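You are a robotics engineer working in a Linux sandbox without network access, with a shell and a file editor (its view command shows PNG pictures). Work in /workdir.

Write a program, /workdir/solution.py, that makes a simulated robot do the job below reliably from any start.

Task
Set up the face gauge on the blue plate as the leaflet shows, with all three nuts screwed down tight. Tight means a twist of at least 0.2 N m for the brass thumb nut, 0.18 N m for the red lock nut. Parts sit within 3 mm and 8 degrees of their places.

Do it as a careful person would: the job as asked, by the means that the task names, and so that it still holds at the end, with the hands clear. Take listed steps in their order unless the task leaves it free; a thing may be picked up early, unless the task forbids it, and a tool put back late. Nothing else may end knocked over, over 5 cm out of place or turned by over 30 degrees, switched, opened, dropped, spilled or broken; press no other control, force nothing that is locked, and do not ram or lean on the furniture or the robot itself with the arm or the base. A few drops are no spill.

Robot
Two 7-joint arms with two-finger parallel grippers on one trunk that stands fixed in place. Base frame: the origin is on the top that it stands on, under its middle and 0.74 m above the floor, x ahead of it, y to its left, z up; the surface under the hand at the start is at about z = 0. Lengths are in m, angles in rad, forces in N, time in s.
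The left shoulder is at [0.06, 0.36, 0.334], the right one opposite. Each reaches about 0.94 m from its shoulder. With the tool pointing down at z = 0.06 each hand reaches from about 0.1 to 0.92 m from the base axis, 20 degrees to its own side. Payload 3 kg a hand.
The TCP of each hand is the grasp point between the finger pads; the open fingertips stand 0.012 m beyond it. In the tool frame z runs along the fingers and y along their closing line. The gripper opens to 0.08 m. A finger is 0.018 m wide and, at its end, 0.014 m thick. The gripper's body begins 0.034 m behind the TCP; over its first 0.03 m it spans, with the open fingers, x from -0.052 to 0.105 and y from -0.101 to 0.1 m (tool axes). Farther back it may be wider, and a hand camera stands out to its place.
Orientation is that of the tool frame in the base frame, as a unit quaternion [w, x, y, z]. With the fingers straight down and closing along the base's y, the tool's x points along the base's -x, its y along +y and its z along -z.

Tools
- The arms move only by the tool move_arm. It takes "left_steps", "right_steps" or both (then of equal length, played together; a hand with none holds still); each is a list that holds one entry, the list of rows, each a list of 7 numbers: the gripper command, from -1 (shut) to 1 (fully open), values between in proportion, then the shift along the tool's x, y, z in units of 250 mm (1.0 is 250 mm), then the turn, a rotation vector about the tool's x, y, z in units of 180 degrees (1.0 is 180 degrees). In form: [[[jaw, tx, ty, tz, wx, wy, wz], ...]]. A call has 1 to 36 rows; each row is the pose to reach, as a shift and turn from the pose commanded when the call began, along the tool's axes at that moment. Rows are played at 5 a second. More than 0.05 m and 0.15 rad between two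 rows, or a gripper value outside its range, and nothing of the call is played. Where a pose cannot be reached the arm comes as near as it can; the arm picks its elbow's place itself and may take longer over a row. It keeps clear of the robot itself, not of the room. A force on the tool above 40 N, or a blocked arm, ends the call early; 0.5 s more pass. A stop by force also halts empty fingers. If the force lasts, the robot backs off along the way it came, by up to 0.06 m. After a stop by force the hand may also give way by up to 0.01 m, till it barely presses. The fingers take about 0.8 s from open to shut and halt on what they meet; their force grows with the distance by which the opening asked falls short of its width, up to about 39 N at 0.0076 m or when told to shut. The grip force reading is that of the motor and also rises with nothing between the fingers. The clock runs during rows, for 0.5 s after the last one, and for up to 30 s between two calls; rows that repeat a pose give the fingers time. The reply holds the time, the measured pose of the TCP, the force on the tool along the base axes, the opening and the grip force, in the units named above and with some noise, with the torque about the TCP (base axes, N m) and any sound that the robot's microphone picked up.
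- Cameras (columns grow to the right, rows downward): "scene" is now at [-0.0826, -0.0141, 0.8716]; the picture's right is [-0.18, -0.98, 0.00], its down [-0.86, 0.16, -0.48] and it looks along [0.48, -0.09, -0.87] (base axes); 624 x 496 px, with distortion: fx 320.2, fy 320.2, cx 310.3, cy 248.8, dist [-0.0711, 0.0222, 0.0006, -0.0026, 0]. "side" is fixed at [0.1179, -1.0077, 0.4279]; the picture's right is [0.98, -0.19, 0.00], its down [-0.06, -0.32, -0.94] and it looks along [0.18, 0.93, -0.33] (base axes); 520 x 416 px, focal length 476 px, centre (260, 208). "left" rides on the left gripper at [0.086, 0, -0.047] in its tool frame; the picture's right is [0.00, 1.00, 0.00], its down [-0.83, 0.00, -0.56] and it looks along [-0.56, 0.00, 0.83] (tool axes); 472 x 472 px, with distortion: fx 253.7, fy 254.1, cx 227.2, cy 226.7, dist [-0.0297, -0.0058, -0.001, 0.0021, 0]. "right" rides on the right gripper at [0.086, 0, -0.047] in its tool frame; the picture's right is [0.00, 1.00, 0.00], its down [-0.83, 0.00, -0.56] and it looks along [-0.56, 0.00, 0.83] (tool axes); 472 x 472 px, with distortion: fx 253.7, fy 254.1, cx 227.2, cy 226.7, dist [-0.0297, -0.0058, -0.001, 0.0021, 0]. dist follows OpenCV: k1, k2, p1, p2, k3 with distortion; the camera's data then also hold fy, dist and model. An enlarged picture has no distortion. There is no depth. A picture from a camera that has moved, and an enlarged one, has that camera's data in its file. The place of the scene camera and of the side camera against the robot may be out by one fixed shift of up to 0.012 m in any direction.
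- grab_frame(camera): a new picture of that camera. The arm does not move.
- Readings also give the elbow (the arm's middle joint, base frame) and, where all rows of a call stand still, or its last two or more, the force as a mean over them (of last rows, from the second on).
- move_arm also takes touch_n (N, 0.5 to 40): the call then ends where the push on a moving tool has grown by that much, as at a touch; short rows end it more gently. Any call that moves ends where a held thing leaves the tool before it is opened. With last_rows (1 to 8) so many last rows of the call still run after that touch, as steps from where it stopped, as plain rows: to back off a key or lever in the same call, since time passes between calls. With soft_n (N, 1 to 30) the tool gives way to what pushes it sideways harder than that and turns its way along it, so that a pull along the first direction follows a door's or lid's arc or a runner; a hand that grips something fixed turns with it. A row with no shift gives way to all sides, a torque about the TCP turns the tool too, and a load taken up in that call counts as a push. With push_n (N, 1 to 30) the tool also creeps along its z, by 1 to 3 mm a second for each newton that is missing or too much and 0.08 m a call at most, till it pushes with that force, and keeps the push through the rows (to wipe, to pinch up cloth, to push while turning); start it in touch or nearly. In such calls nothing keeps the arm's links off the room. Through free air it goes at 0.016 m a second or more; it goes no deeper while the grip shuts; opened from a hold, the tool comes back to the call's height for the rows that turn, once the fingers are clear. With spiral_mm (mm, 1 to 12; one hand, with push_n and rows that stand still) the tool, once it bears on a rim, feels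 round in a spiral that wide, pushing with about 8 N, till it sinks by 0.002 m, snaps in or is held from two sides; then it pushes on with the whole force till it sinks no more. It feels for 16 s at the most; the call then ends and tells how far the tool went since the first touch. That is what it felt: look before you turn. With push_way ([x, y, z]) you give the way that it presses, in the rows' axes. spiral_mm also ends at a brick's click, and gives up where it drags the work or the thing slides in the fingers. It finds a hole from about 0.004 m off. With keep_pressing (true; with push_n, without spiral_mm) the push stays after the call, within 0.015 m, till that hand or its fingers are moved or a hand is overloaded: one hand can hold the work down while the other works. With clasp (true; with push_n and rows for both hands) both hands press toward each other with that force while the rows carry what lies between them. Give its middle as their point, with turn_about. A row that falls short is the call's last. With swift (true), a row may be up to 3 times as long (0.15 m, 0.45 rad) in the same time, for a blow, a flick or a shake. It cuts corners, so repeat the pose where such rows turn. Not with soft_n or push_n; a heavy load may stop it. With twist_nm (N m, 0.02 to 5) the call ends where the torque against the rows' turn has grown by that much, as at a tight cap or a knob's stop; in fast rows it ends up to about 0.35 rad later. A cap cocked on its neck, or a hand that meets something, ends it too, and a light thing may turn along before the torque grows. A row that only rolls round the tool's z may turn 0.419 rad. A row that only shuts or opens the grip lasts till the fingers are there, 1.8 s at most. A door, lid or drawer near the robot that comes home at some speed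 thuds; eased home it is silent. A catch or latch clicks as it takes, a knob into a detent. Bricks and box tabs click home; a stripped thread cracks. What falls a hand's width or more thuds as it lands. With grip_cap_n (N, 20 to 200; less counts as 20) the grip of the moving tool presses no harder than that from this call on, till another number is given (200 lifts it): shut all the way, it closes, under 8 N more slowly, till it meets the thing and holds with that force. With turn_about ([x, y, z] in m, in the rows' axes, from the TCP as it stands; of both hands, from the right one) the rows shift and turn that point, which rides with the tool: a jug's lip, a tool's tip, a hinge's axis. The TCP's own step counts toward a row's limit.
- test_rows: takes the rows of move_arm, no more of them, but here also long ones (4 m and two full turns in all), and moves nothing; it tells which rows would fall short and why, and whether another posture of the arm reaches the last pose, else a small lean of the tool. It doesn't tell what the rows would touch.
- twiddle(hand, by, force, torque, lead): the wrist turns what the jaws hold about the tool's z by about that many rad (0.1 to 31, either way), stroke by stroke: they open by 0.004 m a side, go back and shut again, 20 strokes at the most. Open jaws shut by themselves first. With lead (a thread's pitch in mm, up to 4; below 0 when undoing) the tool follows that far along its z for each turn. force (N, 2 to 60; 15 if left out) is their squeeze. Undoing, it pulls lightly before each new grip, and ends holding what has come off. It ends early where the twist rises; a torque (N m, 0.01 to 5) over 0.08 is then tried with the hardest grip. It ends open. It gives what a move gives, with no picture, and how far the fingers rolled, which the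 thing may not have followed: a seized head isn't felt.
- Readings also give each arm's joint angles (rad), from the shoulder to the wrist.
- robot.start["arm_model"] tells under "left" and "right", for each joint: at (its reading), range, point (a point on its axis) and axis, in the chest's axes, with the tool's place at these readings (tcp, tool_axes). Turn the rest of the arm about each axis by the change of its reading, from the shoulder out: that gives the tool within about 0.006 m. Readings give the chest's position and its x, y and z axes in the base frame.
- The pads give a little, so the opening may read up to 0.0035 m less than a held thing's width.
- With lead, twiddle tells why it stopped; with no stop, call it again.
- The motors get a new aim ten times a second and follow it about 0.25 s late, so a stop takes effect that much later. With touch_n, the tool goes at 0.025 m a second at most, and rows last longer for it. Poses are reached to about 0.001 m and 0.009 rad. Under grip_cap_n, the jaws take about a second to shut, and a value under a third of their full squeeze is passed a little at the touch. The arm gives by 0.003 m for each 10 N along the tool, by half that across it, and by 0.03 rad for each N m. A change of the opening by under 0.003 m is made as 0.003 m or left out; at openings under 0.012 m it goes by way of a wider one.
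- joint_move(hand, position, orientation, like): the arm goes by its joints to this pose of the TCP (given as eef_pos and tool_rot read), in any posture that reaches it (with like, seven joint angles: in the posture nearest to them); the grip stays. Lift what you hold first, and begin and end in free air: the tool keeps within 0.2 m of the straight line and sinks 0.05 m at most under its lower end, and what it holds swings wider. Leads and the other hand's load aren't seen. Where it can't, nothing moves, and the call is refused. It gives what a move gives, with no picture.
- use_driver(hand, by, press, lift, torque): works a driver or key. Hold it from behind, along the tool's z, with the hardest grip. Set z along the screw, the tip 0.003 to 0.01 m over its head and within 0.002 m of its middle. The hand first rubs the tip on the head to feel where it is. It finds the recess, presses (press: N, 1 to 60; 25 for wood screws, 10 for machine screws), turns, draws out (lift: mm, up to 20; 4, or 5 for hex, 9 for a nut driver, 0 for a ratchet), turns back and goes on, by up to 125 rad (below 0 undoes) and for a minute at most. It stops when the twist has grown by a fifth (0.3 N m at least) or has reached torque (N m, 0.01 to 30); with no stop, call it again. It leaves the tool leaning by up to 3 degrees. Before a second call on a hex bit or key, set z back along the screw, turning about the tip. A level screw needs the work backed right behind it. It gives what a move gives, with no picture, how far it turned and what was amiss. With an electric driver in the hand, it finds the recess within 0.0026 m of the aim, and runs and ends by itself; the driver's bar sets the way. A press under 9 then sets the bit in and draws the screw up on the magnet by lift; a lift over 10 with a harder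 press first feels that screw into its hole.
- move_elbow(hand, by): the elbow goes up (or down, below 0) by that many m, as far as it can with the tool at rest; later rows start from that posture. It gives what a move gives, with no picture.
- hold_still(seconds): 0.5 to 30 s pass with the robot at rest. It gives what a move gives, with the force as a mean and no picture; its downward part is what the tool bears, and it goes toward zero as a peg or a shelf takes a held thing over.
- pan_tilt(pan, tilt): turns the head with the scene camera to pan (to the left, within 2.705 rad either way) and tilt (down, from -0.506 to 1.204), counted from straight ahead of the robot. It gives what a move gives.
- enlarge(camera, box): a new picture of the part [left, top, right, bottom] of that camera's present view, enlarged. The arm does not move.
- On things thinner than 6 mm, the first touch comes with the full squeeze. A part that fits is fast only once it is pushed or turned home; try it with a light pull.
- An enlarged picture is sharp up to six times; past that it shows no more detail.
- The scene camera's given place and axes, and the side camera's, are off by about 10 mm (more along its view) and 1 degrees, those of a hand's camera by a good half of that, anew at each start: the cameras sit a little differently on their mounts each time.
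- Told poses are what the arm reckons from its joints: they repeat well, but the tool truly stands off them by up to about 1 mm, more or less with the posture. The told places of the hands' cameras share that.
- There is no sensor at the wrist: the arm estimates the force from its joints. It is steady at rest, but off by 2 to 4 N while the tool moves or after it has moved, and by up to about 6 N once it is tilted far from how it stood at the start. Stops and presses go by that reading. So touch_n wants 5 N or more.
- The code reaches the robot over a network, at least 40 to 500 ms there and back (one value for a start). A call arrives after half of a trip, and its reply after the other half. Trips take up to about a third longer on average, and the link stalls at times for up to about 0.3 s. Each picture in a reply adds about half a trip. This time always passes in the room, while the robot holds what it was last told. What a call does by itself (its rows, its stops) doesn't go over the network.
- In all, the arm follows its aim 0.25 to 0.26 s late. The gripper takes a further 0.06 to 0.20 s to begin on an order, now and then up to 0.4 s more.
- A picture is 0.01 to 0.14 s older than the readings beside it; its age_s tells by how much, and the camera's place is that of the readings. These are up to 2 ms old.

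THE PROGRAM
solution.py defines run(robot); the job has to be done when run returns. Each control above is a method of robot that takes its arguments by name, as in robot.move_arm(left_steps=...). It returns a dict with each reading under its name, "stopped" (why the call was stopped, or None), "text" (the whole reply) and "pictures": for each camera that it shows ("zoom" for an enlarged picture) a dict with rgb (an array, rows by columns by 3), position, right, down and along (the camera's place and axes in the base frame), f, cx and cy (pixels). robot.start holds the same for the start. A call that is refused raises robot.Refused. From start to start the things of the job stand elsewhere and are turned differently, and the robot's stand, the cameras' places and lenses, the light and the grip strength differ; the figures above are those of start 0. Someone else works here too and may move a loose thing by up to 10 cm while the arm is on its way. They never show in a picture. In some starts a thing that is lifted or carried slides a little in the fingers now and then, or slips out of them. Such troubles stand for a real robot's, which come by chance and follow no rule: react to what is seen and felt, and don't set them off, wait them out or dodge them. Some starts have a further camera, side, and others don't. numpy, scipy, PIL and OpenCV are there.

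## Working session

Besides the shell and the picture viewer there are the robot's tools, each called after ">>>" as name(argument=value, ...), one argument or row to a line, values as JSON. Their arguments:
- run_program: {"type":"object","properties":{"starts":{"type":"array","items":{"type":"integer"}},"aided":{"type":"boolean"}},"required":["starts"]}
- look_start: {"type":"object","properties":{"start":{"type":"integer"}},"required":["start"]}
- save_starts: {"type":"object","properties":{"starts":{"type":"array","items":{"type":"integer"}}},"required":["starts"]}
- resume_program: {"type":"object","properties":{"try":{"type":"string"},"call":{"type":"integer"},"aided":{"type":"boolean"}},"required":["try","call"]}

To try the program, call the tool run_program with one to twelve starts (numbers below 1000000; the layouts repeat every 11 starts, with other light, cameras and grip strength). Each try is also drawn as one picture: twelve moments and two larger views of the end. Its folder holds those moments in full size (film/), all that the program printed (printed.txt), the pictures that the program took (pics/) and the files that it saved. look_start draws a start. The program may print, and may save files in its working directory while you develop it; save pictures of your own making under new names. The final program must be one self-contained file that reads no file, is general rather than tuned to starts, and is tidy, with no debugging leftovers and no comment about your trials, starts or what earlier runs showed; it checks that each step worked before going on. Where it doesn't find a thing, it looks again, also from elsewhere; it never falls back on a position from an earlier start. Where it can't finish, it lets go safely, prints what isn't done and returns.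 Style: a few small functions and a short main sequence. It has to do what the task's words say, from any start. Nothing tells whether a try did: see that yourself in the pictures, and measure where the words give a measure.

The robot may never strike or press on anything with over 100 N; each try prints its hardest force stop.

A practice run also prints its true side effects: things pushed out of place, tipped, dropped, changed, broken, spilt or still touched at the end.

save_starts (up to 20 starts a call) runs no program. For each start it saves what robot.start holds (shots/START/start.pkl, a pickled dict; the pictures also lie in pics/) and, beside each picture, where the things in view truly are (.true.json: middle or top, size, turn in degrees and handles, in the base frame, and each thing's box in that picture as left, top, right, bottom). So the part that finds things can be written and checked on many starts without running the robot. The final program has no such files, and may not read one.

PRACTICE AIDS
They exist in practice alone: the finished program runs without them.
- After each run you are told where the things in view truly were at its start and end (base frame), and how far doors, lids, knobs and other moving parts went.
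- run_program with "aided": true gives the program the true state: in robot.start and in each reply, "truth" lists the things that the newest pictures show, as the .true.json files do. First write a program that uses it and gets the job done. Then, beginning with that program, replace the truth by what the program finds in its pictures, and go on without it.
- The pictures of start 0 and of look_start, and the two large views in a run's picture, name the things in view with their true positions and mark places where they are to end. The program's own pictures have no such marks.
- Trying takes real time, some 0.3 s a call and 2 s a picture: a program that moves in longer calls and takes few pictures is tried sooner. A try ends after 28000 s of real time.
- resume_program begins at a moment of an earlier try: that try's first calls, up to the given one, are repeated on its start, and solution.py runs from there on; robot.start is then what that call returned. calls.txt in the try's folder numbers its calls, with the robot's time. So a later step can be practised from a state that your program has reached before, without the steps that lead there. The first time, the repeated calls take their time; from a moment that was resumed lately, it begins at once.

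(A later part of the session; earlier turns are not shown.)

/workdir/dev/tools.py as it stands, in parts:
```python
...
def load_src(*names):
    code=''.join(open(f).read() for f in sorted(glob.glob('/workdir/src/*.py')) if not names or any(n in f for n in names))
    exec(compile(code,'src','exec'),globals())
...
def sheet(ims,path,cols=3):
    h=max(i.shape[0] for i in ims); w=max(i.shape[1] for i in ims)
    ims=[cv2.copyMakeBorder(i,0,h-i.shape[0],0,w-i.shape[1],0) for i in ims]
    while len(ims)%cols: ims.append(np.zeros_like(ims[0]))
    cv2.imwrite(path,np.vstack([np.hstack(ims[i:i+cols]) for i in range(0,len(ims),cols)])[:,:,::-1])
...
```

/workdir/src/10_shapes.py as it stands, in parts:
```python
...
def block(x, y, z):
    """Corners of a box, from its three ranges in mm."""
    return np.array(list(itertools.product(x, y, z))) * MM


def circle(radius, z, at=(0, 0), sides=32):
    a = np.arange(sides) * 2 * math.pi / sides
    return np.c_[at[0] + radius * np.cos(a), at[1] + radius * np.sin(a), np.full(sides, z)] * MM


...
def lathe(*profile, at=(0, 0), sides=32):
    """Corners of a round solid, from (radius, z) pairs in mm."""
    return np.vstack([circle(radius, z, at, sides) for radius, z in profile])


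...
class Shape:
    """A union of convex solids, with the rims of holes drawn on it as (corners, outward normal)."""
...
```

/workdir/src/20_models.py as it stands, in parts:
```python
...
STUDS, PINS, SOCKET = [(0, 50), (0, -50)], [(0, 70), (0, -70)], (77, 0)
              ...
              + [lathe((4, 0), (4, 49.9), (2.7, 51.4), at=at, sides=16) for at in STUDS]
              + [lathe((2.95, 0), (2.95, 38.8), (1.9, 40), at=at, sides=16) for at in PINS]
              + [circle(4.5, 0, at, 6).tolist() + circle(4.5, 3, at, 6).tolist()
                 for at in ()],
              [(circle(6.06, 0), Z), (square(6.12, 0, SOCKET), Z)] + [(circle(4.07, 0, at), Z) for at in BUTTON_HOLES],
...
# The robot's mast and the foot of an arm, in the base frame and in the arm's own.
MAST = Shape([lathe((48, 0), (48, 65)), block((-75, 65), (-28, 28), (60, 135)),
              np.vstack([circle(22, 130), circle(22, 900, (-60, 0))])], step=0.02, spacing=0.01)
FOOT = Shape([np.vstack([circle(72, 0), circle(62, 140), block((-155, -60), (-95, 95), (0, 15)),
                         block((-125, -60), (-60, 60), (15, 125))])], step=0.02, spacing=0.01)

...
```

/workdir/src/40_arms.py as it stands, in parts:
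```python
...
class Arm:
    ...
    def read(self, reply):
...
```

```bash
cd /workdir && cat dev/t1.py dev/t2.py solution.py; ls view shots/0 shots/0/pics; python -c "
import json;print(json.dumps(json.load(open('shots/1/pics/000_scene.true.json')))[:3500])"
```

```text
exec(open('/workdir/dev/tools.py').read()); load_src()
from scipy.optimize import least_squares
S=pickle.load(open('runs/007_start1/shots.pkl','rb'))
V=[View(s['arm'],s['pic'],np.eye(4)) for s in S]
def mk(p,studs=False):
    rims=[(circle(p['rc'],0),Z),(square(p['hs'],0,(p['xs'],0)),Z)]+[(circle(p['rb'],0,(p['R']*math.cos(a),p['R']*math.sin(a))),Z) for a in (0,2*math.pi/3,-2*math.pi/3)]
    sol=[block((-p['x0'],p['x1']),(-p['w'],p['w']),(-p['h'],0))]
    if studs:
        for s in (1,-1):
            sol+=[lathe((p['rs'],0),(p['rs'],p['zs']-1.5),(p['rs']-1.3,p['zs']),at=(0,s*p['ys'])),lathe((p['rp'],0),(p['rp'],p['zp']-1.2),(p['rp']-1.1,p['zp']),at=(0,s*p['yp']))]
    return Shape(sol,rims,spacing=0.02)
p=dict(rc=6.05,hs=6.1,xs=77,rb=4.05,R=19.5,x0=45,x1=100,w=95,h=22,rs=4,zs=51.6,ys=50,rp=3,zp=41.4,yp=70)
T0=pose((0.2956,-0.0096,0.022)); sh=mk(p)
Ts=[]
for v in V:
    T=fit([v],sh,T0,slack=np.array([.01,.01,.01,.01,.01,.02]),reaches=(30,25,20,15,10,7,5))
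    T=fit([v],sh,T,reaches=(5,4,3,2,2)); Ts.append(T); print(round(support([v],sh,T),2),end=' ')
p,Ts=measure(mk,p,V,Ts,['rc','hs','xs','rb','R','x0','x1','h'])
def calib(Ts,told,arm,extra=False):
    I=[i for i,s in enumerate(S) if s['arm']==arm]; pts=np.array([[0,0,0],[.1,.09,0],[-.045,-.09,0],[.1,-.09,0],[-.045,.09,0]])
    def f(x):
        M=nudge(np.eye(4),x[:6]); P=nudge(T0,x[6:12]); r=[]
        for i in I:
            C=inverse(V[i].told)@Ts[i]; C[:3,3]*=1+x[12]
            r.append((apply(told[i]@M@C,pts*(1+x[12]))-apply(P,pts*(1+x[12]))).ravel()*1000)
        return np.concatenate(r)
    s=least_squares(f,np.zeros(13),x_scale=0.01); print(arm,'mount',(s.x[:3]*1000).round(1),(s.x[3:6]/DEG).round(2),'plate',(s.x[6:9]*1000).round(1),(s.x[9:12]/DEG).round(2),'scale',s.x[12].round(4),'rms',np.sqrt((s.fun**2).mean()).round(2))
    #print(s.fun.reshape(len(I),-1,3)[:,0].round(1).tolist())
    return s.x
al=np.array([-0.562,0,0.827]); al=unit(al); NOM=pose((0.0857,0,-0.0473),np.c_[Y,np.cross(al,Y),al])
for arm in ('left','right'):
    calib(Ts,[v.told for v in V],arm); calib(Ts,[pose(s['p'],s['R'])@NOM for s in S],arm); calib(Ts,[pose(s['p'],v.told[:3,:3]@NOM[:3,:3].T)@NOM for s,v in zip(S,V)],arm)
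p,Ts=measure(lambda q:mk(q,True),p,V,Ts,['rs','zs','ys','rp','zp','yp'],reaches=(3,3,2,2,2))
pickle.dump((p,Ts),open('dev/plate_fit.pkl','wb'))
sheet([overlay(V[i],[(mk(p,True),Ts[i])]) for i in (1,14)],'view/a.png',2)
exec(open('/workdir/dev/tools.py').read()); load_src()
class R: pass
r=R(); r.start=pickle.load(open('shots/0/start.pkl','rb'))
for n in ('left','right'):
    a=Arm(r,n); print(gap(a.frames(a.joints)[0,-1],a.tool))
    T=shift(0.3,0,0.1)@turn([0.2,0.1,0.5])@DOWN; t=time.time(); q=a.postures(T); print(time.time()-t,len(q),np.abs(a.frames(q)[:,-1]-T).max())
    o=Obstacles([(PLATE,shift(0.3,-0.1,0.022)),(MAST,np.eye(4)),(FOOT,a.foot)],Arm(r,'left' if n=='right' else 'right'))
    t=time.time(); c=o.posture(a,shift(z=0.08)@T,T); print(time.time()-t,c,len(o.points))
    t=time.time(); print(route(a,o,c[1]),time.time()-t)
    t=time.time(); print(o.hand_gaps(T,hand_boxes(0.03)).round(3),time.time()-t)
# overlay mast on old pictures
S=pickle.load(open('runs/006_start0/shots.pkl','rb'))
ims=[]
for s in S[-2:]:
    p=s['pic']; K=np.array([[p['f'],0,p['cx']],[0,p['fy'],p['cy']],[0,0,1]]); p=dict(p,rgb=cv2.undistort(p['rgb'],K,np.array(p['dist'],float)))
    v=View('right',p,np.eye(4)); M=Shape([lathe((48, 0), (48, 65)), block((-75, 65), (-28, 28), (60, 135)), np.vstack([circle(22, 130), circle(22, 900, (-60, 0))])],step=0.004,spacing=0.02)
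    F=Shape([np.vstack([circle(72, 0), circle(62, 140), block((-155, -60), (-95, 95), (0, 15)),block((-125, -60), (-60, 60), (15, 125))])], step=0.005, spacing=0.02)
    ims.append(overlay(v,[(M,np.eye(4)),(F,shift(0.06,0.36)),(F,shift(0.06,-0.36))]))
sheet(ims,'view/a.png',2)
import numpy as np, pickle, math
from scipy.spatial.transform import Rotation as Rot
def qmat(q): return Rot.from_quat([q[1],q[2],q[3],q[0]]).as_matrix()
def matq(R):
    q=Rot.from_matrix(R).as_quat(); return [float(q[3]),float(q[0]),float(q[1]),float(q[2])]
def Rz(a): return Rot.from_rotvec([0,0,a]).as_matrix()
def Ry(a): return Rot.from_rotvec([0,a,0]).as_matrix()
def Rx(a): return Rot.from_rotvec([a,0,0]).as_matrix()
DOWN=np.diag([-1.,1,-1])
def down(yaw=0,pitch=0): return Rz(yaw)@DOWN@Ry(pitch)
class Arm:
    def __init__(s,robot,name):
        s.robot=robot; s.name=name; s.r=robot.start
        s.p=np.array(s.r[name+'_eef_pos']); s.R=qmat(s.r[name+'_tool_rot']); s.jaw=1.0
    def rows(s,p,R,jaw,step=0.04,turn=0.13):
        d=s.R.T@(np.array(p)-s.p); w=Rot.from_matrix(s.R.T@R).as_rotvec()
        n=max(1,int(math.ceil(max(np.linalg.norm(d)/step,np.linalg.norm(w)/turn))))
        return [[jaw,*map(float,d*k/n/0.25),*map(float,w*k/n/np.pi)] for k in range(1,n+1)]
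    def go(s,p,R=None,jaw=None,step=0.04,turn=0.13,hold=0,**kw):
        R=s.R if R is None else R; jaw=s.jaw if jaw is None else jaw
        rows=s.rows(p,R,jaw,step,turn); rows+= [rows[-1]]*hold
        r=s.robot.move_arm(**{s.name+'_steps':[rows]},**kw)
        s.r=r; s.jaw=jaw
        s.p=np.array(p,float); s.R=R
        if r['stopped']:
            print('stopped',r['stopped']); s.p=np.array(r[s.name+'_eef_pos']); s.R=qmat(r[s.name+'_tool_rot'])
        return r
CAM=np.array([0.086,0,-0.047]); ALONG=np.array([-0.5615,0,0.8275])
def view_pose(target,dist,R):
    return np.array(target)-R@(CAM+ALONG*dist)
def proj(pic,P):
    d=np.array(P)-pic['position']; z=d@pic['along']
    return pic['cx']+pic['f']*(d@pic['right'])/z, pic['cy']+pic['f']*(d@pic['down'])/z, z
SHOTS=[]
def shot(arm,target,size,tag=''):
    r=arm.r
    p=np.array(r[arm.name+'_eef_pos']);
    r0=arm.robot.hold_still(seconds=0.5)
    p=np.array(r0[arm.name+'_eef_pos']); R=qmat(r0[arm.name+'_tool_rot'])
    pic=dict(position=p+R@CAM,along=R@ALONG,right=R[:,1],down=R@np.array([-0.8275,0,-0.5615]),f=253.7,cx=227.2,cy=226.7)
    u,v,z=proj(pic,target); h=max(40,253.7*size/z/2)
    box=[int(max(0,u-h)),int(max(0,v-h)),int(min(472,u+h)),int(min(472,v+h))]
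    r=arm.robot.enlarge(camera=arm.name,box=box)
    SHOTS.append(dict(tag=tag,pic=r['pictures']['zoom'],p=p,R=R,q=r0[arm.name+'_joint angles'],box=box,arm=arm.name))
    pickle.dump(SHOTS,open('shots.pkl','wb'))
def look(arm,target,dist,yaw,pitch,size,tag=''):
    R=down(yaw,pitch); p=view_pose(target,dist,R)
    arm.go(p,R)
    shot(arm,target,size,tag)
    print(tag,p.round(3),arm.r[arm.name+'_eef_pos'],arm.r[arm.name+'_joint angles'])
BASES={'left':np.array([0.06,0.36,0.001]),'right':np.array([0.06,-0.36,0.001])}
LIM=np.array([[-2.862,2.862],[-1.727,1.727],[-2.862,2.862],[-3.036,-0.105],[-2.862,2.862],[0.018,3.717],[-2.862,2.862]])
def to_dh(name,q):
    q=np.array(q,float); f=q.copy(); f[...,3]=-q[...,3]; f[...,5]=np.pi-q[...,5]; f[...,6]=q[...,6]+np.pi/4
    if name=='left': f[...,[0,2,4,6]]*=-1
    return f
def from_dh(name,f):
    q=np.array(f,float)
    if name=='left': q[...,[0,2,4,6]]*=-1
    q[...,3]*=-1; q[...,5]=np.pi-q[...,5]; q[...,6]-=np.pi/4
    return q
DH=[(0,0.333,0),(0,0,-1),(0,0.316,1),(0.0825,0,1),(-0.0825,0.384,-1),(0,0,1),(0.088,0,1)]
def frames(name,f):
    f=np.array(f,float); T=np.broadcast_to(np.eye(4),f.shape[:-1]+(4,4)).copy(); T[...,:3,3]=BASES[name]; out=[]
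    for i,(a,d,s) in enumerate(DH):
        c=1-abs(s); ct,st=np.cos(f[...,i]),np.sin(f[...,i]); A=np.zeros(f.shape[:-1]+(4,4))
        A[...,0,0]=ct;A[...,0,1]=-st;A[...,0,3]=a
        A[...,1,0]=st*c;A[...,1,1]=ct*c;A[...,1,2]=-s;A[...,1,3]=-s*d
        A[...,2,0]=st*s;A[...,2,1]=ct*s;A[...,2,2]=c;A[...,2,3]=c*d;A[...,3,3]=1
        T=T@A; out.append(T)
    E=np.eye(4); E[2,3]=0.207; E[:3,:3]=Rz(3*np.pi/4 if name=='right' else -3*np.pi/4)
    out.append(T@E); return out
def ik(name,p,R,n=96):
    q7=np.linspace(-2.8,2.8,n); R7=R@Rz(-3*np.pi/4 if name=='right' else 3*np.pi/4)
    R6=R7@Rot.from_rotvec(np.outer(-q7,[0,0,1])).as_matrix()@Rx(-np.pi/2)
    p6=np.array(p)-0.207*R[:,2]-0.088*R6[:,:,0]
    v=np.einsum('nji,nj->ni',R6,BASES[name]+[0,0,0.333]-p6)
    l1,l2=math.hypot(0.316,0.0825),math.hypot(0.384,0.0825)
    with np.errstate(invalid='ignore'):
        q4=np.arccos((l1*l1+l2*l2-(v*v).sum(1))/(2*l1*l2))+math.atan2(0.316,0.0825)+math.atan2(0.384,0.0825)-2*np.pi
        c,s=np.cos(q4),np.sin(q4)
        ux=-0.0825*c-0.316*s+0.0825; uy=0.0825*s-0.316*c-0.384
        base=np.arctan2(v[:,0],v[:,1]); span=np.arccos(uy/np.hypot(v[:,0],v[:,1]))
    out=[]
    for sg in (1,-1):
        q6=(base+sg*span)%(2*np.pi)
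        x5=v[:,0]*np.cos(q6)-v[:,1]*np.sin(q6); y5=-v[:,2]
        q5=np.arctan2(-y5*np.sign(ux),x5*np.sign(ux))
        ok=np.isfinite(q6)
        if not ok.any(): continue
        rz=lambda a: Rot.from_rotvec(np.outer(a[ok],[0,0,1])).as_matrix()
        R3=R6[ok]@rz(-q6)@Rx(-np.pi/2)@rz(-q5)@Rx(np.pi/2)@rz(-q4)@Rx(-np.pi/2)
        for s2 in (1,-1):
            q2=s2*np.arccos(np.clip(R3[:,2,2],-1,1)); q1=np.arctan2(s2*R3[:,1,2],s2*R3[:,0,2]); q3=np.arctan2(s2*R3[:,2,1],-s2*R3[:,2,0])
            out.append(np.c_[q1,q2,q3,q4[ok],q5[ok],q6[ok],q7[ok]])
    if not out: return np.zeros((0,7))
    f=np.vstack(out); return f[((f>LIM[:,0])&(f<LIM[:,1])).all(1)]
def pcost(f):
    m=np.minimum(f-LIM[:,0],LIM[:,1]-f)
    return (np.clip(0.35-m,0,None)**2).sum(1)*20+0.3*f[:,2]**2+0.3*f[:,4]**2+0.05*f[:,0]**2
def best_ik(name,p,R):
    f=ik(name,p,R); return f[np.argmin(pcost(f))] if len(f) else None
def jm(a,p,R):
    f=best_ik(a.name,p,R); like=from_dh(a.name,f)
    r=a.robot.joint_move(hand=a.name,position=list(map(float,p)),orientation=matq(R),like=like.tolist())
    a.r=r; a.p=np.array(p,float); a.R=R
    return r,like
def run(robot):
    import time
    t0=time.time()
    L=Arm(robot,'left'); A=Arm(robot,'right')
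    park={'left':([0.25,0.62,0.35],down(0.8)),'right':([0.25,-0.62,0.35],down(-0.8))}
    for a in (L,A):
        r,like=jm(a,*park[a.name]); print(like.round(2),r[a.name+'_joint angles'],round(time.time()-t0,1))
    r=robot.grab_frame(camera='scene'); print(round(time.time()-t0,1))
    P=np.array([0.335,-0.035,0.022])
    for a in (L,A):
        s=1 if a is A else -1
        for yaw,pitch,dist in ((0,0.5,0.26),(0,0,0.26),(0.8,0,0.24),(1.57,0,0.24),(1.57,0.6,0.26),(2.4,0.1,0.24),(3.1,0,0.26),(1.57,0.3,0.3),(0,0.3,0.2),(-1.2,0,0.25),(-1.2,0.5,0.25)):
            R=down(yaw*s,pitch); p=view_pose(P,dist,R)
            try: r,like=jm(a,p,R)
            except robot.Refused as e: print('refused',e); continue
            print(a.name,yaw,pitch,r['t'],like.round(2),r[a.name+'_joint angles'],((r[a.name+'_eef_pos']-p)*1000).round(1),round(time.time()-t0,1))
            shot(a,P,0.24,'plate')
        jm(a,*park[a.name])
    # hand-over closeness
    H=np.array([0.33,0.0,0.33])
    RL=Rx(-0.785)@down(np.pi/2); RR=Rx(0.785)@down(-np.pi/2)
    print(RL.round(2),RR.round(2))
    r,like=jm(L,H-RL[:,2]*0.05,RL); print(like.round(2))
    L.go(H,RL,jaw=-0.8,hold=3)
    r,like=jm(A,H-RR[:,2]*0.08,RR); print(like.round(2))
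    A.go(A.p,RR,jaw=-0.5,hold=3)
    for d in (0.05,0.04,0.03,0.026,0.023):
        r=A.go(H-RR[:,2]*d,RR,step=0.005,touch_n=8)
        print(d,((r['right_eef_pos']-(H-RR[:,2]*d))*1000).round(1),r['right_contact_force'],[l for l in r['text'].split('\n') if 'row' in l])
    robot.grab_frame(camera='right'); robot.grab_frame(camera='left'); robot.grab_frame(camera='scene')
    A.go(H-RR[:,2]*0.08,RR)
    print(time.time()-t0)
shots/0:
pics
start.pkl

shots/0/pics:
000_left.json
000_left.png
000_left.true.json
000_right.json
000_right.png
000_right.true.json
000_scene.json
000_scene.png
000_scene.true.json
000_side.json
000_side.png
000_side.true.json

view:
a.png
b.png
{"time_s": 0.0, "things": [{"name": "rest button", "centre": [0.135, 0.172, 0.012], "size": [0.012, 0.012, 0.024], "yaw": 163.0, "tilt": 0, "foot_top_z": [0.0, 0.024]}, {"name": "rest button", "centre": [0.457, 0.045, 0.012], "size": [0.012, 0.012, 0.024], "yaw": -16.0, "tilt": 0, "foot_top_z": [0.0, 0.024]}, {"name": "rest button", "centre": [0.412, 0.122, 0.012], "size": [0.012, 0.012, 0.024], "yaw": -98.0, "tilt": 0, "foot_top_z": [0.0, 0.024]}, {"name": "centring pilot", "centre": [0.426, 0.324, 0.025], "size": [0.025, 0.025, 0.049], "yaw": -140.0, "tilt": 0, "foot_top_z": [0.0, 0.049], "box": [178, 210, 190, 221]}, {"name": "green-banded ring", "centre": [0.132, -0.081, 0.008], "size": [0.052, 0.052, 0.015], "yaw": 12.0, "tilt": 0, "foot_top_z": [0.0, 0.015], "box": [312, 280, 330, 298]}, {"name": "riser sleeve", "centre": [0.398, -0.341, 0.014], "size": [0.018, 0.018, 0.027], "yaw": -44.0, "tilt": 0, "foot_top_z": [0.0, 0.027], "box": [381, 198, 388, 207]}, {"name": "strap clamp", "centre": [0.116, 0.083, 0.006], "size": [0.06, 0.022, 0.011], "yaw": 141.0, "tilt": 0, "foot_top_z": [0.0, 0.011], "box":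 [258, 292, 274, 312]}, {"name": "riser sleeve", "centre": [0.212, -0.268, 0.014], "size": [0.018, 0.018, 0.027], "yaw": 145.0, "tilt": 0, "foot_top_z": [0.0, 0.027], "box": [373, 251, 381, 260]}, {"name": "strap clamp", "centre": [0.373, -0.239, 0.006], "size": [0.06, 0.022, 0.011], "yaw": 159.0, "tilt": 0, "foot_top_z": [0.0, 0.011], "box": [352, 206, 361, 222]}, {"name": "square column", "centre": [0.269, 0.181, 0.056], "size": [0.02, 0.02, 0.101], "yaw": -88.0, "tilt": 0, "foot_top_z": [0.005, 0.106], "box": [222, 244, 234, 258]}, {"name": "dial gauge", "centre": [0.449, -0.063, 0.015], "size": [0.042, 0.081, 0.093], "yaw": 174.0, "tilt": 77, "foot_top_z": [-0.016, 0.046], "box": [290, 185, 314, 212]}, {"name": "brass thumb nut", "centre": [0.2, -0.056, 0.008], "size": [0.026, 0.026, 0.015], "yaw": 37.0, "tilt": 0, "foot_top_z": [0.0, 0.015], "box": [305, 263, 314, 273]}, {"name": "brass thumb nut", "centre": [0.366, -0.419, 0.008], "size": [0.026, 0.026, 0.015], "yaw": 122.0, "tilt": 0, "foot_top_z": [0.0, 0.015], "box": [405, 205, 413, 213]}, {"name": "red lock nut", "centre": [0.191, -0.199, 0.008], "size": [0.025, 0.025, 0.015], "yaw": -117.0, "tilt": 0, "foot_top_z": [0.0, 0.015], "box": [352, 261, 360, 269]}, {"name": "leaflet", "centre": [0.628, -0.076, 0.133], "size": [0.42, 0.193, 0.265], "yaw": -91.0, "tilt": 0, "foot_top_z": [0.0, 0.265], "box": [223, 82, 366, 186]}, {"name": "dial stand", "centre": [0.425, 0.19, 0.025], "size": [0.07, 0.1, 0.05], "yaw": -90.0, "tilt": 0, "foot_top_z": [0.0, 0.05], "box": [217, 199, 239, 229]}]}
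```

View /workdir/start0/pics/000_scene.png

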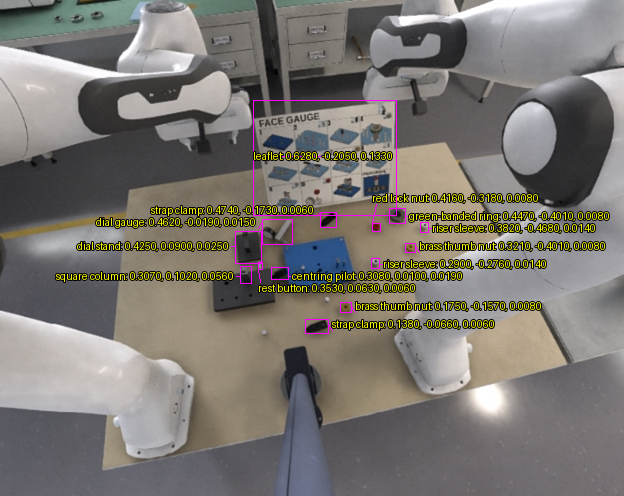

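```bash
cd /workdir && cat > build.py <<'E'
import glob,sys
final='final' in sys.argv
extra=[a for a in sys.argv[1:] if a.endswith('.py')]
code=''.join(open(f).read() for f in sorted(glob.glob('/workdir/src/*.py'))+extra)
if final:
    code=''.join(l for l in code.splitlines(True) if '# DEBUG' not in l)
    import re; code=re.sub(r'\n{4,}','\n\n\n',code)
compile(code,'solution.py','exec'); open('/workdir/solution.py','w').write(code); print(len(code.splitlines()),'lines')
E
cat > dev/t3.py <<'E'
exec(open('/workdir/dev/tools.py').read()); load_src()
S=pickle.load(open('runs/004_start0/shots.pkl','rb'))
print([s['tag'] for s in S])
sheet([s['pic']['rgb'] for s in S][-12:],'view/a.png',4)
E
python dev/t3.py; ls runs/002_start0 runs/003_start0 runs/003_start0/pics runs/002_start0/pics; cat runs/007_start1/printed.txt | tail -12; python - <<'E'
import pickle
s=pickle.load(open('/workdir/shots/0/start.pkl','rb'))
print(s.keys()); print({k:{kk:vv for kk,vv in v.items() if kk!='rgb'} for k,v in s['pictures'].items()})
E
```

```text
['plate top', 'plate front', 'plate right', 'plate top2', 'plate low', 'plate front', 'plate left', 'plate left', 'dial top', 'dial', 'dial', 'dial', 'dial', 'column', 'column', 'pilot', 'pilot', 'button', 'clamp', 'clamp', 'red', 'ring']
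runs/002_start0:
calls.txt
film
film.png
pics
printed.txt
solution.py

runs/002_start0/pics:
000_left.json
000_left.png
000_right.json
000_right.png
000_scene.json
000_scene.png
000_side.json
000_side.png
001_zoom.json
001_zoom.png
002_zoom.json
002_zoom.png
003_zoom.json
003_zoom.png

runs/003_start0:
calls.txt
film
film.png
pics
printed.txt
solution.py

runs/003_start0/pics:
000_left.json
000_left.png
000_right.json
000_right.png
000_scene.json
000_scene.png
000_side.json
000_side.png
005_zoom.json
005_zoom.png
006_right.json
006_right.png
008_zoom.json
008_zoom.png
009_zoom.json
009_zoom.png
010_zoom.json
010_zoom.png
011_zoom.json
011_zoom.png
 [-0.71  0.   -0.71]
 [ 0.71 -0.   -0.71]] [[-0.    1.    0.  ]
 [ 0.71  0.    0.71]
 [ 0.71  0.   -0.71]]
[ 0.8  -0.63 -0.04  2.75  0.95  0.65  1.66]
[ 0.77 -0.71 -0.07  2.76  0.86  0.73  1.72]
0.05 [-0.6 -0.2  0. ] [0.7, 0.1, 2.0] []
0.04 [-0.3  0.5 -0.4] [1.9, -2.2, 1.4] []
0.03 [ 0.3 -1.2  2.6] [-0.1, -4.3, 6.7] []
0.026 [ 0.4 -1.4  4.3] [0.5, -6.7, 10.4] []
0.023 [ 1.  -2.4  5.6] [0.0, -7.4, 12.5] []
153.91642832756042
dict_keys(['stopped', 'text', 't', 'left_eef_pos', 'left_tool_rot', 'left_contact_force', 'left_wrist_torque', 'left_width', 'left_grasp_force', 'left_joint angles', 'left_elbow', 'right_eef_pos', 'right_tool_rot', 'right_contact_force', 'right_wrist_torque', 'right_width', 'right_grasp_force', 'right_joint angles', 'right_elbow', 'chest position', 'chest axes', 'head pan, tilt', 'pictures', 'arm_model'])
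{'scene': {'position': array([-0.0826, -0.0141,  0.8716]), 'right': array([-0.179 , -0.9838,  0.    ]), 'down': array([-0.8607,  0.1566, -0.4845]), 'along': array([ 0.4766, -0.0867, -0.8748]), 'f': 320.2, 'cx': 310.3, 'cy': 248.8, 'fy': 320.2, 'dist': array([-0.0711,  0.0222,  0.0006, -0.0026,  0.    ]), 'model': 'radial', 'age_s': 0.026}, 'right': {'position': array([ 0.4748, -0.369 ,  0.3857]), 'right': array([-2.e-04,  1.e+00,  0.e+00]), 'down': array([8.275e-01, 1.000e-04, 5.615e-01]), 'along': array([ 5.615e-01,  1.000e-04, -8.275e-01]), 'f': 253.7, 'cx': 227.2, 'cy': 226.7, 'fy': 254.1, 'dist': array([-0.0297, -0.0058, -0.001 ,  0.0021,  0.    ]), 'model': 'radial', 'age_s': 0.023}, 'left': {'position': array([0.4297, 0.1051, 0.3974]), 'right': array([-6.e-04,  1.e+00,  1.e-04]), 'down': array([8.273e-01, 4.000e-04, 5.617e-01]), 'along': array([ 5.617e-01,  4.000e-04, -8.273e-01]), 'f': 253.7, 'cx': 227.2, 'cy': 226.7, 'fy': 254.1, 'dist': array([-0.0297, -0.0058, -0.001 ,  0.0021,  0.    ]), 'model': 'radial', 'age_s': 0.029}, 'side': {'position': array([ 0.1179, -1.0077,  0.4279]), 'right': array([ 0.9827, -0.1854,  0.    ]), 'down': array([-0.0606, -0.3214, -0.945 ]), 'along': array([ 0.1752,  0.9286, -0.3271]), 'f': 476.3, 'cx': 260.0, 'cy': 208.0, 'age_s': 0.042}}
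```

View /workdir/view/a.png

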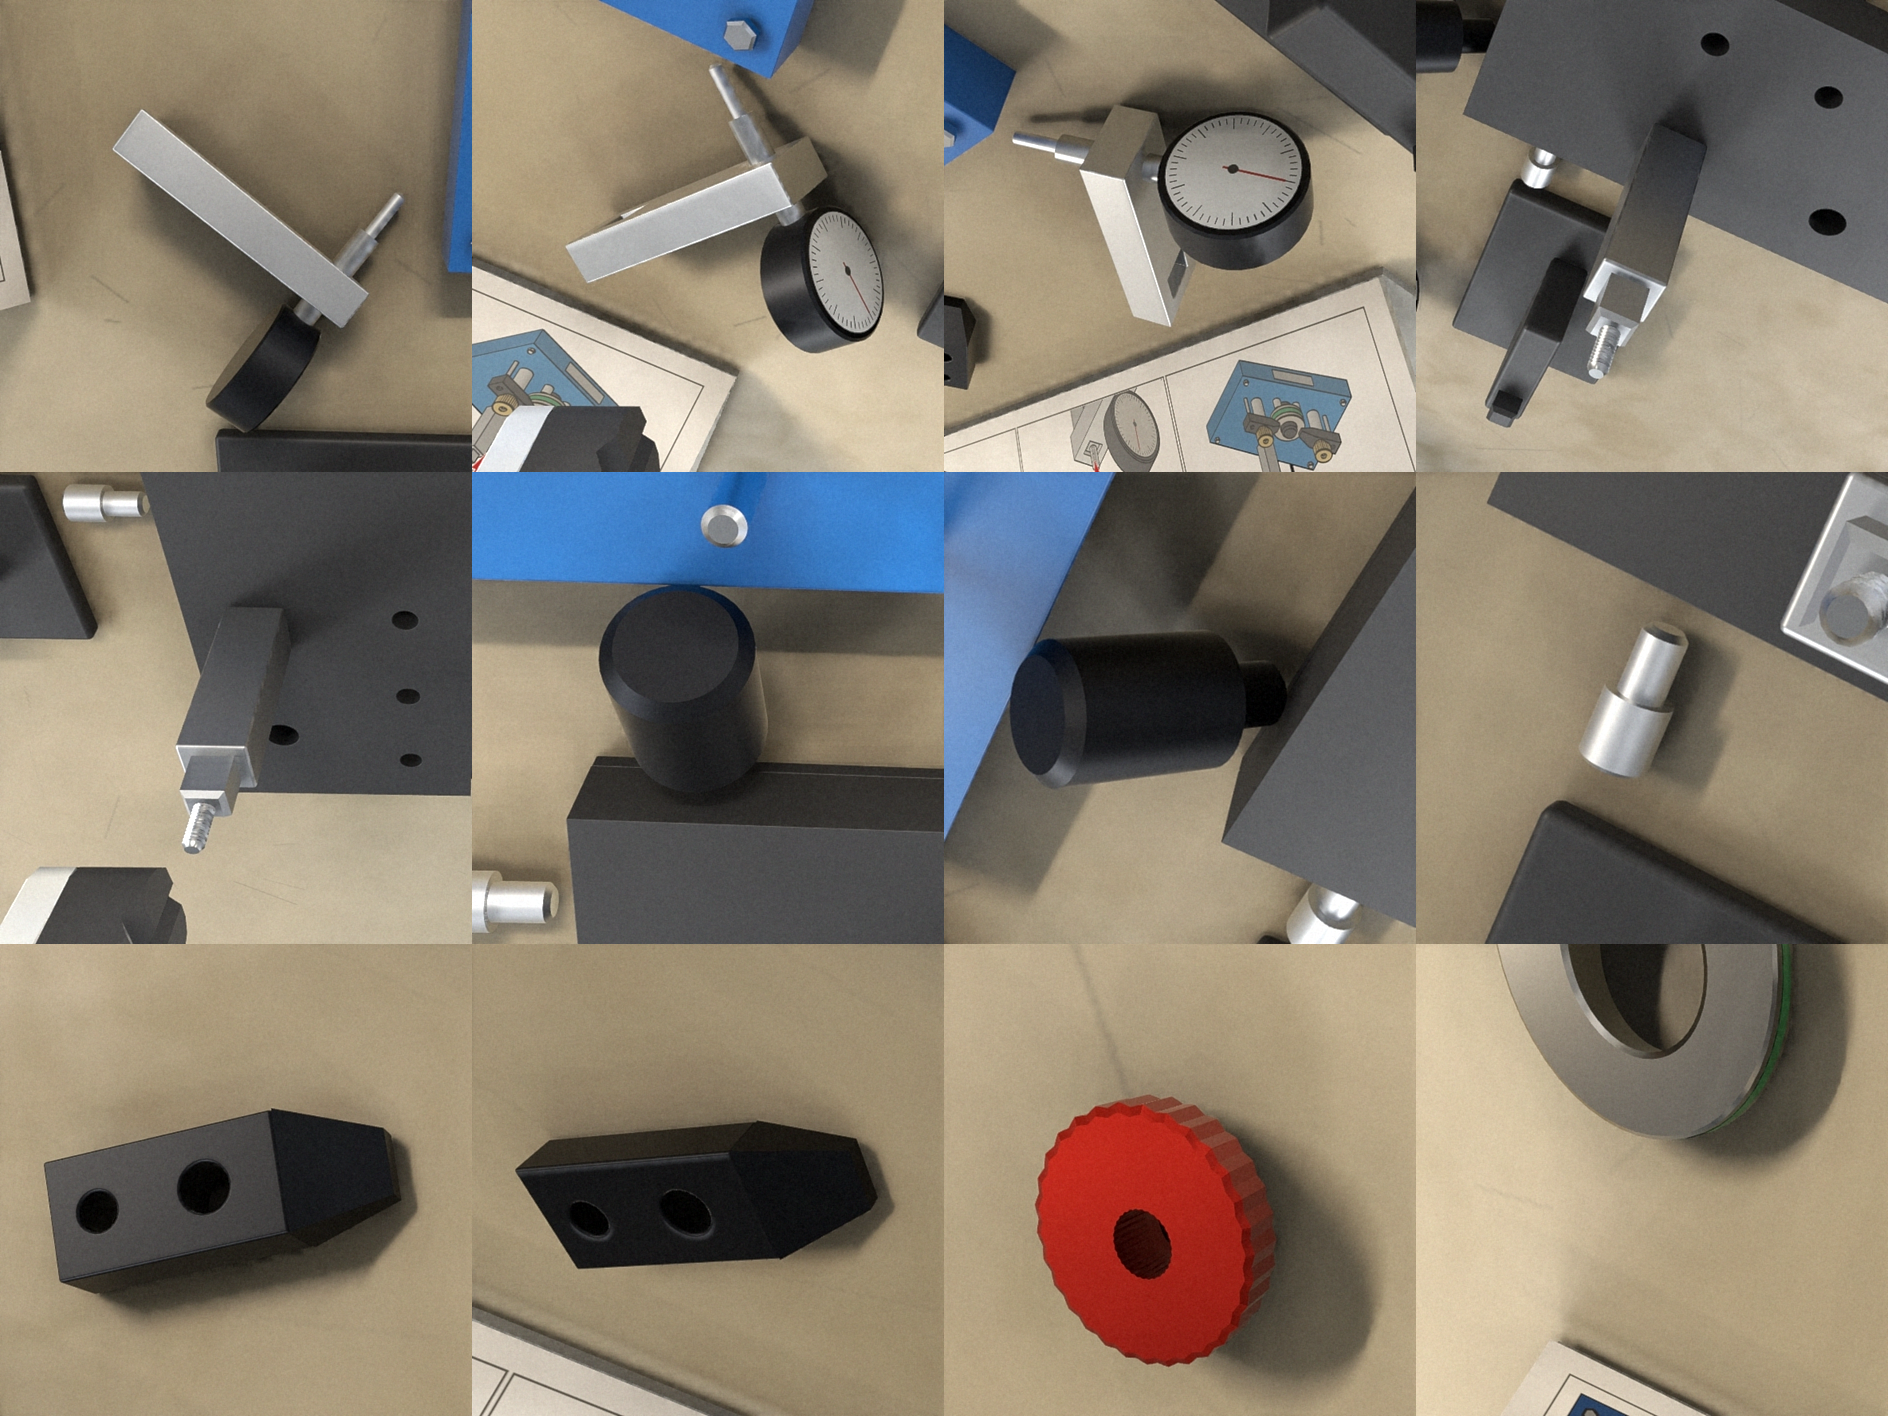

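```bash
cd /workdir && python - <<'E'
import re
s=open('src/20_models.py').read()
s=s.replace('''              + [lathe((2.95, 0), (2.95, 38.8), (1.9, 40), at=at, sides=16) for at in PINS]
              + [circle(4.5, 0, at, 6).tolist() + circle(4.5, 3, at, 6).tolist()
                 for at in ()],''','''              + [lathe((2.95, 0), (2.95, 38.8), (1.9, 40), at=at, sides=16) for at in PINS],''')
s=s.replace('''MAST = Shape([lathe((48, 0), (48, 65)), block((-75, 65), (-28, 28), (60, 135)),
              np.vstack([circle(22, 130), circle(22, 900, (-60, 0))])], step=0.02, spacing=0.01)
FOOT = Shape([np.vstack([circle(72, 0), circle(62, 140), block((-155, -60), (-95, 95), (0, 15)),
                         block((-125, -60), (-60, 60), (15, 125))])], step=0.02, spacing=0.01)''','''MAST = Shape([lathe((55, 0), (55, 65)), block((-75, 75), (-28, 28), (60, 135)), lathe((22, 130), (22, 900))],
             step=0.02, spacing=0.01)
FOOT = Shape([np.vstack([circle(75, 0), circle(62, 140), block((-155, -20), (-100, 100), (0, 15)),
                         block((-125, -60), (-60, 60), (15, 125))])], step=0.02, spacing=0.01)''')
open('src/20_models.py','w').write(s)
E
cat > dev/truth.py <<'E'
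import json,glob,pickle
TR={}
for n in [0,1,2,3,4,5,6,7,8,9,10]:
    L=[]
    for st in [s for s in glob.glob('/workdir/shots/*') if int(s.split('/')[-1])%11==n]:
      for f in glob.glob(st+'/pics/000_*.true.json'):
        for t in json.load(open(f))['things']:
            t={k:t[k] for k in ('name','centre','size','yaw','tilt')}
            if not any(u['name']==t['name'] and sum((a-b)**2 for a,b in zip(u['centre'],t['centre']))<1e-4 for u in L): L.append(t)
    TR[n]=L
if __name__=='__main__':
    for n,L in TR.items():
        print(n,len(L),'; '.join(f"{t['name'].split()[-1] if 'nut' not in t['name'] else t['name'].split()[0]} {t['centre'][0]},{t['centre'][1]}"+(f" y{t['yaw']:.0f}" if t['name'].split()[-1] in('gauge','stand','rack','column','leaflet') else '')+(f" T{t['tilt']}" if t['tilt'] else '') for t in L))
E
python dev/truth.py
cat > dev/t4.py <<'E'
exec(open('/workdir/dev/tools.py').read()); load_src()
ims=[cv2.imread(f'shots/{n}/pics/000_scene.png')[:,:,::-1] for n in (1,3,5,6,8,1000)]
sheet(ims,'view/a.png',3)
for n in (0,1,3,5,6,8,1000,54321):
    s=pickle.load(open(f'shots/{n}/start.pkl','rb')); p=s['pictures']; print(n,p['scene']['position'],p['scene']['f'],s['head pan, tilt'],s['chest position'],p['side']['position'] if 'side' in p else None, p['left']['f'],p['left']['cx'],p['right']['f'],p['right']['rgb'].shape)
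E
python dev/t4.py
```

```text
0 16 button 0.146,0.073; button 0.204,-0.111; button 0.353,0.063 T90; pilot 0.308,0.01 T52; ring 0.447,-0.401; sleeve 0.29,-0.276; clamp 0.138,-0.066; sleeve 0.382,-0.468; clamp 0.474,-0.173; column 0.307,0.102 y-91; gauge 0.462,-0.019 y-128 T77; brass 0.321,-0.401; brass 0.175,-0.157; red 0.416,-0.318; leaflet 0.628,-0.205 y-90; stand 0.425,0.09 y-90
1 16 button 0.135,0.172; button 0.457,0.045; button 0.412,0.122; pilot 0.426,0.324; ring 0.132,-0.081; sleeve 0.398,-0.341; clamp 0.116,0.083; sleeve 0.212,-0.268; clamp 0.373,-0.239; column 0.269,0.181 y-88; gauge 0.449,-0.063 y174 T77; brass 0.2,-0.056; brass 0.366,-0.419; red 0.191,-0.199; leaflet 0.628,-0.076 y-91; stand 0.425,0.19 y-90
2 16 button 0.249,0.205; button 0.441,0.183; button 0.16,0.258; pilot 0.393,0.405; ring 0.275,-0.127; sleeve 0.14,0.12; clamp 0.347,-0.255; sleeve 0.059,-0.189; clamp 0.457,0.017; column 0.332,0.301 y-90; gauge 0.192,0.296 y90 T77; brass 0.211,0.099; brass 0.143,0.062; red 0.178,-0.04; leaflet 0.616,0.118 y-87; stand 0.425,0.29 y-90
3 16 button 0.128,0.251; button 0.175,0.032 T90; button 0.398,-0.041; pilot 0.147,0.086 T90; ring 0.181,-0.348; sleeve 0.118,0.119; clamp 0.231,-0.138; sleeve 0.14,-0.061; clamp 0.106,0.021; column 0.259,0.277 y-84; gauge 0.344,0.018 y131 T7; brass 0.343,-0.113; brass 0.194,-0.221; red 0.068,-0.187; leaflet 0.556,-0.109 y-97; stand 0.375,0.24 y-90
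4 16 button 0.2,0.225; button 0.34,0.109 T90; button 0.224,-0.027; pilot 0.464,0.08; ring 0.291,-0.201; sleeve 0.184,-0.266; clamp 0.383,-0.187; sleeve 0.266,-0.114; clamp 0.228,-0.319; column 0.331,0.203 y-92; gauge 0.469,-0.098 y162 T77; brass 0.17,-0.024; brass 0.073,-0.143; red 0.187,-0.087; leaflet 0.62,-0.123 y-89; stand 0.425,0.19 y-90
5 16 button 0.214,0.1; button 0.346,0.297; button 0.477,0.212; pilot 0.089,0.002; ring 0.434,-0.452; sleeve 0.425,-0.118; clamp 0.154,-0.019; sleeve 0.201,-0.167; clamp 0.298,-0.317; column 0.319,0.166 y-89; gauge 0.441,-0.036 y84 T23; brass 0.351,-0.24; brass 0.275,-0.407; red 0.085,-0.227; leaflet 0.609,-0.117 y-91; stand 0.425,0.14 y-90
6 16 button 0.429,0.164; button 0.534,0.27; button 0.337,0.193; pilot 0.399,0.388; ring 0.143,0.154; sleeve 0.236,-0.045; clamp 0.175,-0.257; sleeve 0.435,-0.237; clamp 0.356,-0.225; column 0.277,0.286 y-86; gauge 0.352,-0.021 y44 T7; brass 0.167,0.018; brass 0.267,-0.094; red 0.088,-0.071; leaflet 0.595,-0.062 y-87; stand 0.425,0.29 y-90
7 16 button 0.119,0.032; button 0.377,0.331; button 0.446,0.054; pilot 0.079,0.195; ring -0.024,-0.18; sleeve 0.391,0.037; clamp 0.251,-0.235; sleeve 0.302,-0.093; clamp 0.159,-0.164; column 0.265,0.255 y-90; gauge 0.345,0.157 y59 T77; brass 0.356,-0.119; brass 0.309,-0.232; red 0.357,-0.172; leaflet 0.583,0.01 y-90; stand 0.375,0.24 y-90
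8 16 button 0.142,-0.058; button 0.164,0.028; button 0.448,0.073; pilot 0.407,0.05; ring 0.457,-0.031; sleeve 0.181,-0.013; clamp 0.192,-0.13; sleeve 0.331,-0.207; clamp 0.245,-0.233; column 0.315,0.169 y-101; gauge 0.095,0.05 y77 T77; brass 0.356,-0.253; brass 0.348,-0.337; red 0.419,-0.208; leaflet 0.625,-0.204 y-87; stand 0.425,0.14 y-90
9 16 button 0.193,0.096; button 0.072,0.203; button 0.373,0.007; pilot 0.123,0.196; ring 0.22,-0.359; sleeve 0.393,-0.129; clamp 0.261,-0.135; sleeve 0.323,-0.255; clamp 0.121,0.091; column 0.277,0.242 y-85; gauge 0.324,0.401 y-11 T77; brass 0.189,-0.246; brass 0.054,-0.201; red 0.417,-0.178; leaflet 0.554,-0.097 y-89; stand 0.375,0.24 y-90
10 16 button 0.506,0.297; button 0.162,0.204; button 0.484,-0.012; pilot 0.221,-0.048; ring 0.279,-0.166; sleeve 0.163,-0.038; clamp 0.192,0.073; sleeve 0.369,-0.315; clamp 0.464,-0.1; column 0.322,0.22 y-83; gauge 0.328,-0.175 y8 T77; brass 0.377,-0.457; brass 0.078,-0.215; red 0.413,-0.196; leaflet 0.62,-0.082 y-91; stand 0.425,0.19 y-90
0 [-0.0826 -0.0141  0.8716] 320.2 [-0.18, 1.065] [-0.0001, -0.0, 0.3341] [ 0.1179 -1.0077  0.4279] 253.7 227.2 253.7 (472, 472, 3)
1 [-0.0902 -0.0081  0.865 ] 300.5 [-0.115, 1.154] [0.0001, -0.0, 0.3339] [0.5931 1.1203 0.5472] 253.7 227.2 253.7 (472, 472, 3)
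3 [-0.0863 -0.0127  0.8685] 269.1 [-0.171, 1.107] [-0.0, -0.0, 0.3339] [ 0.6905 -0.7215  0.5255] 253.7 227.2 253.7 (472, 472, 3)
5 [-0.0906 -0.012   0.8651] 332.8 [-0.173, 1.152] [-0.0, -0.0001, 0.3342] [0.7664 0.6258 0.3979] 253.7 227.2 253.7 (472, 472, 3)
6 [-0.0843  0.0168  0.8707] 266.0 [0.218, 1.077] [-0.0, 0.0001, 0.3339] [ 0.4137 -0.7569  0.4686] 253.7 227.2 253.7 (472, 472, 3)
8 [-0.0882 -0.0053  0.8663] 313.4 [-0.073, 1.136] [0.0002, 0.0, 0.3341] [0.481  0.7555 0.3756] 253.7 227.2 253.7 (472, 472, 3)
1000 [-0.0815 -0.0056  0.8717] 285.5 [-0.072, 1.065] [-0.0, 0.0001, 0.334] [0.5281 1.091  0.7029] 253.7 227.2 253.7 (472, 472, 3)
54321 [-9.470e-02  4.000e-04  8.616e-01] 287.2 [0.007, 1.204] [-0.0, -0.0001, 0.334] [0.9681 0.4712 0.5794] 253.7 227.2 253.7 (472, 472, 3)
```

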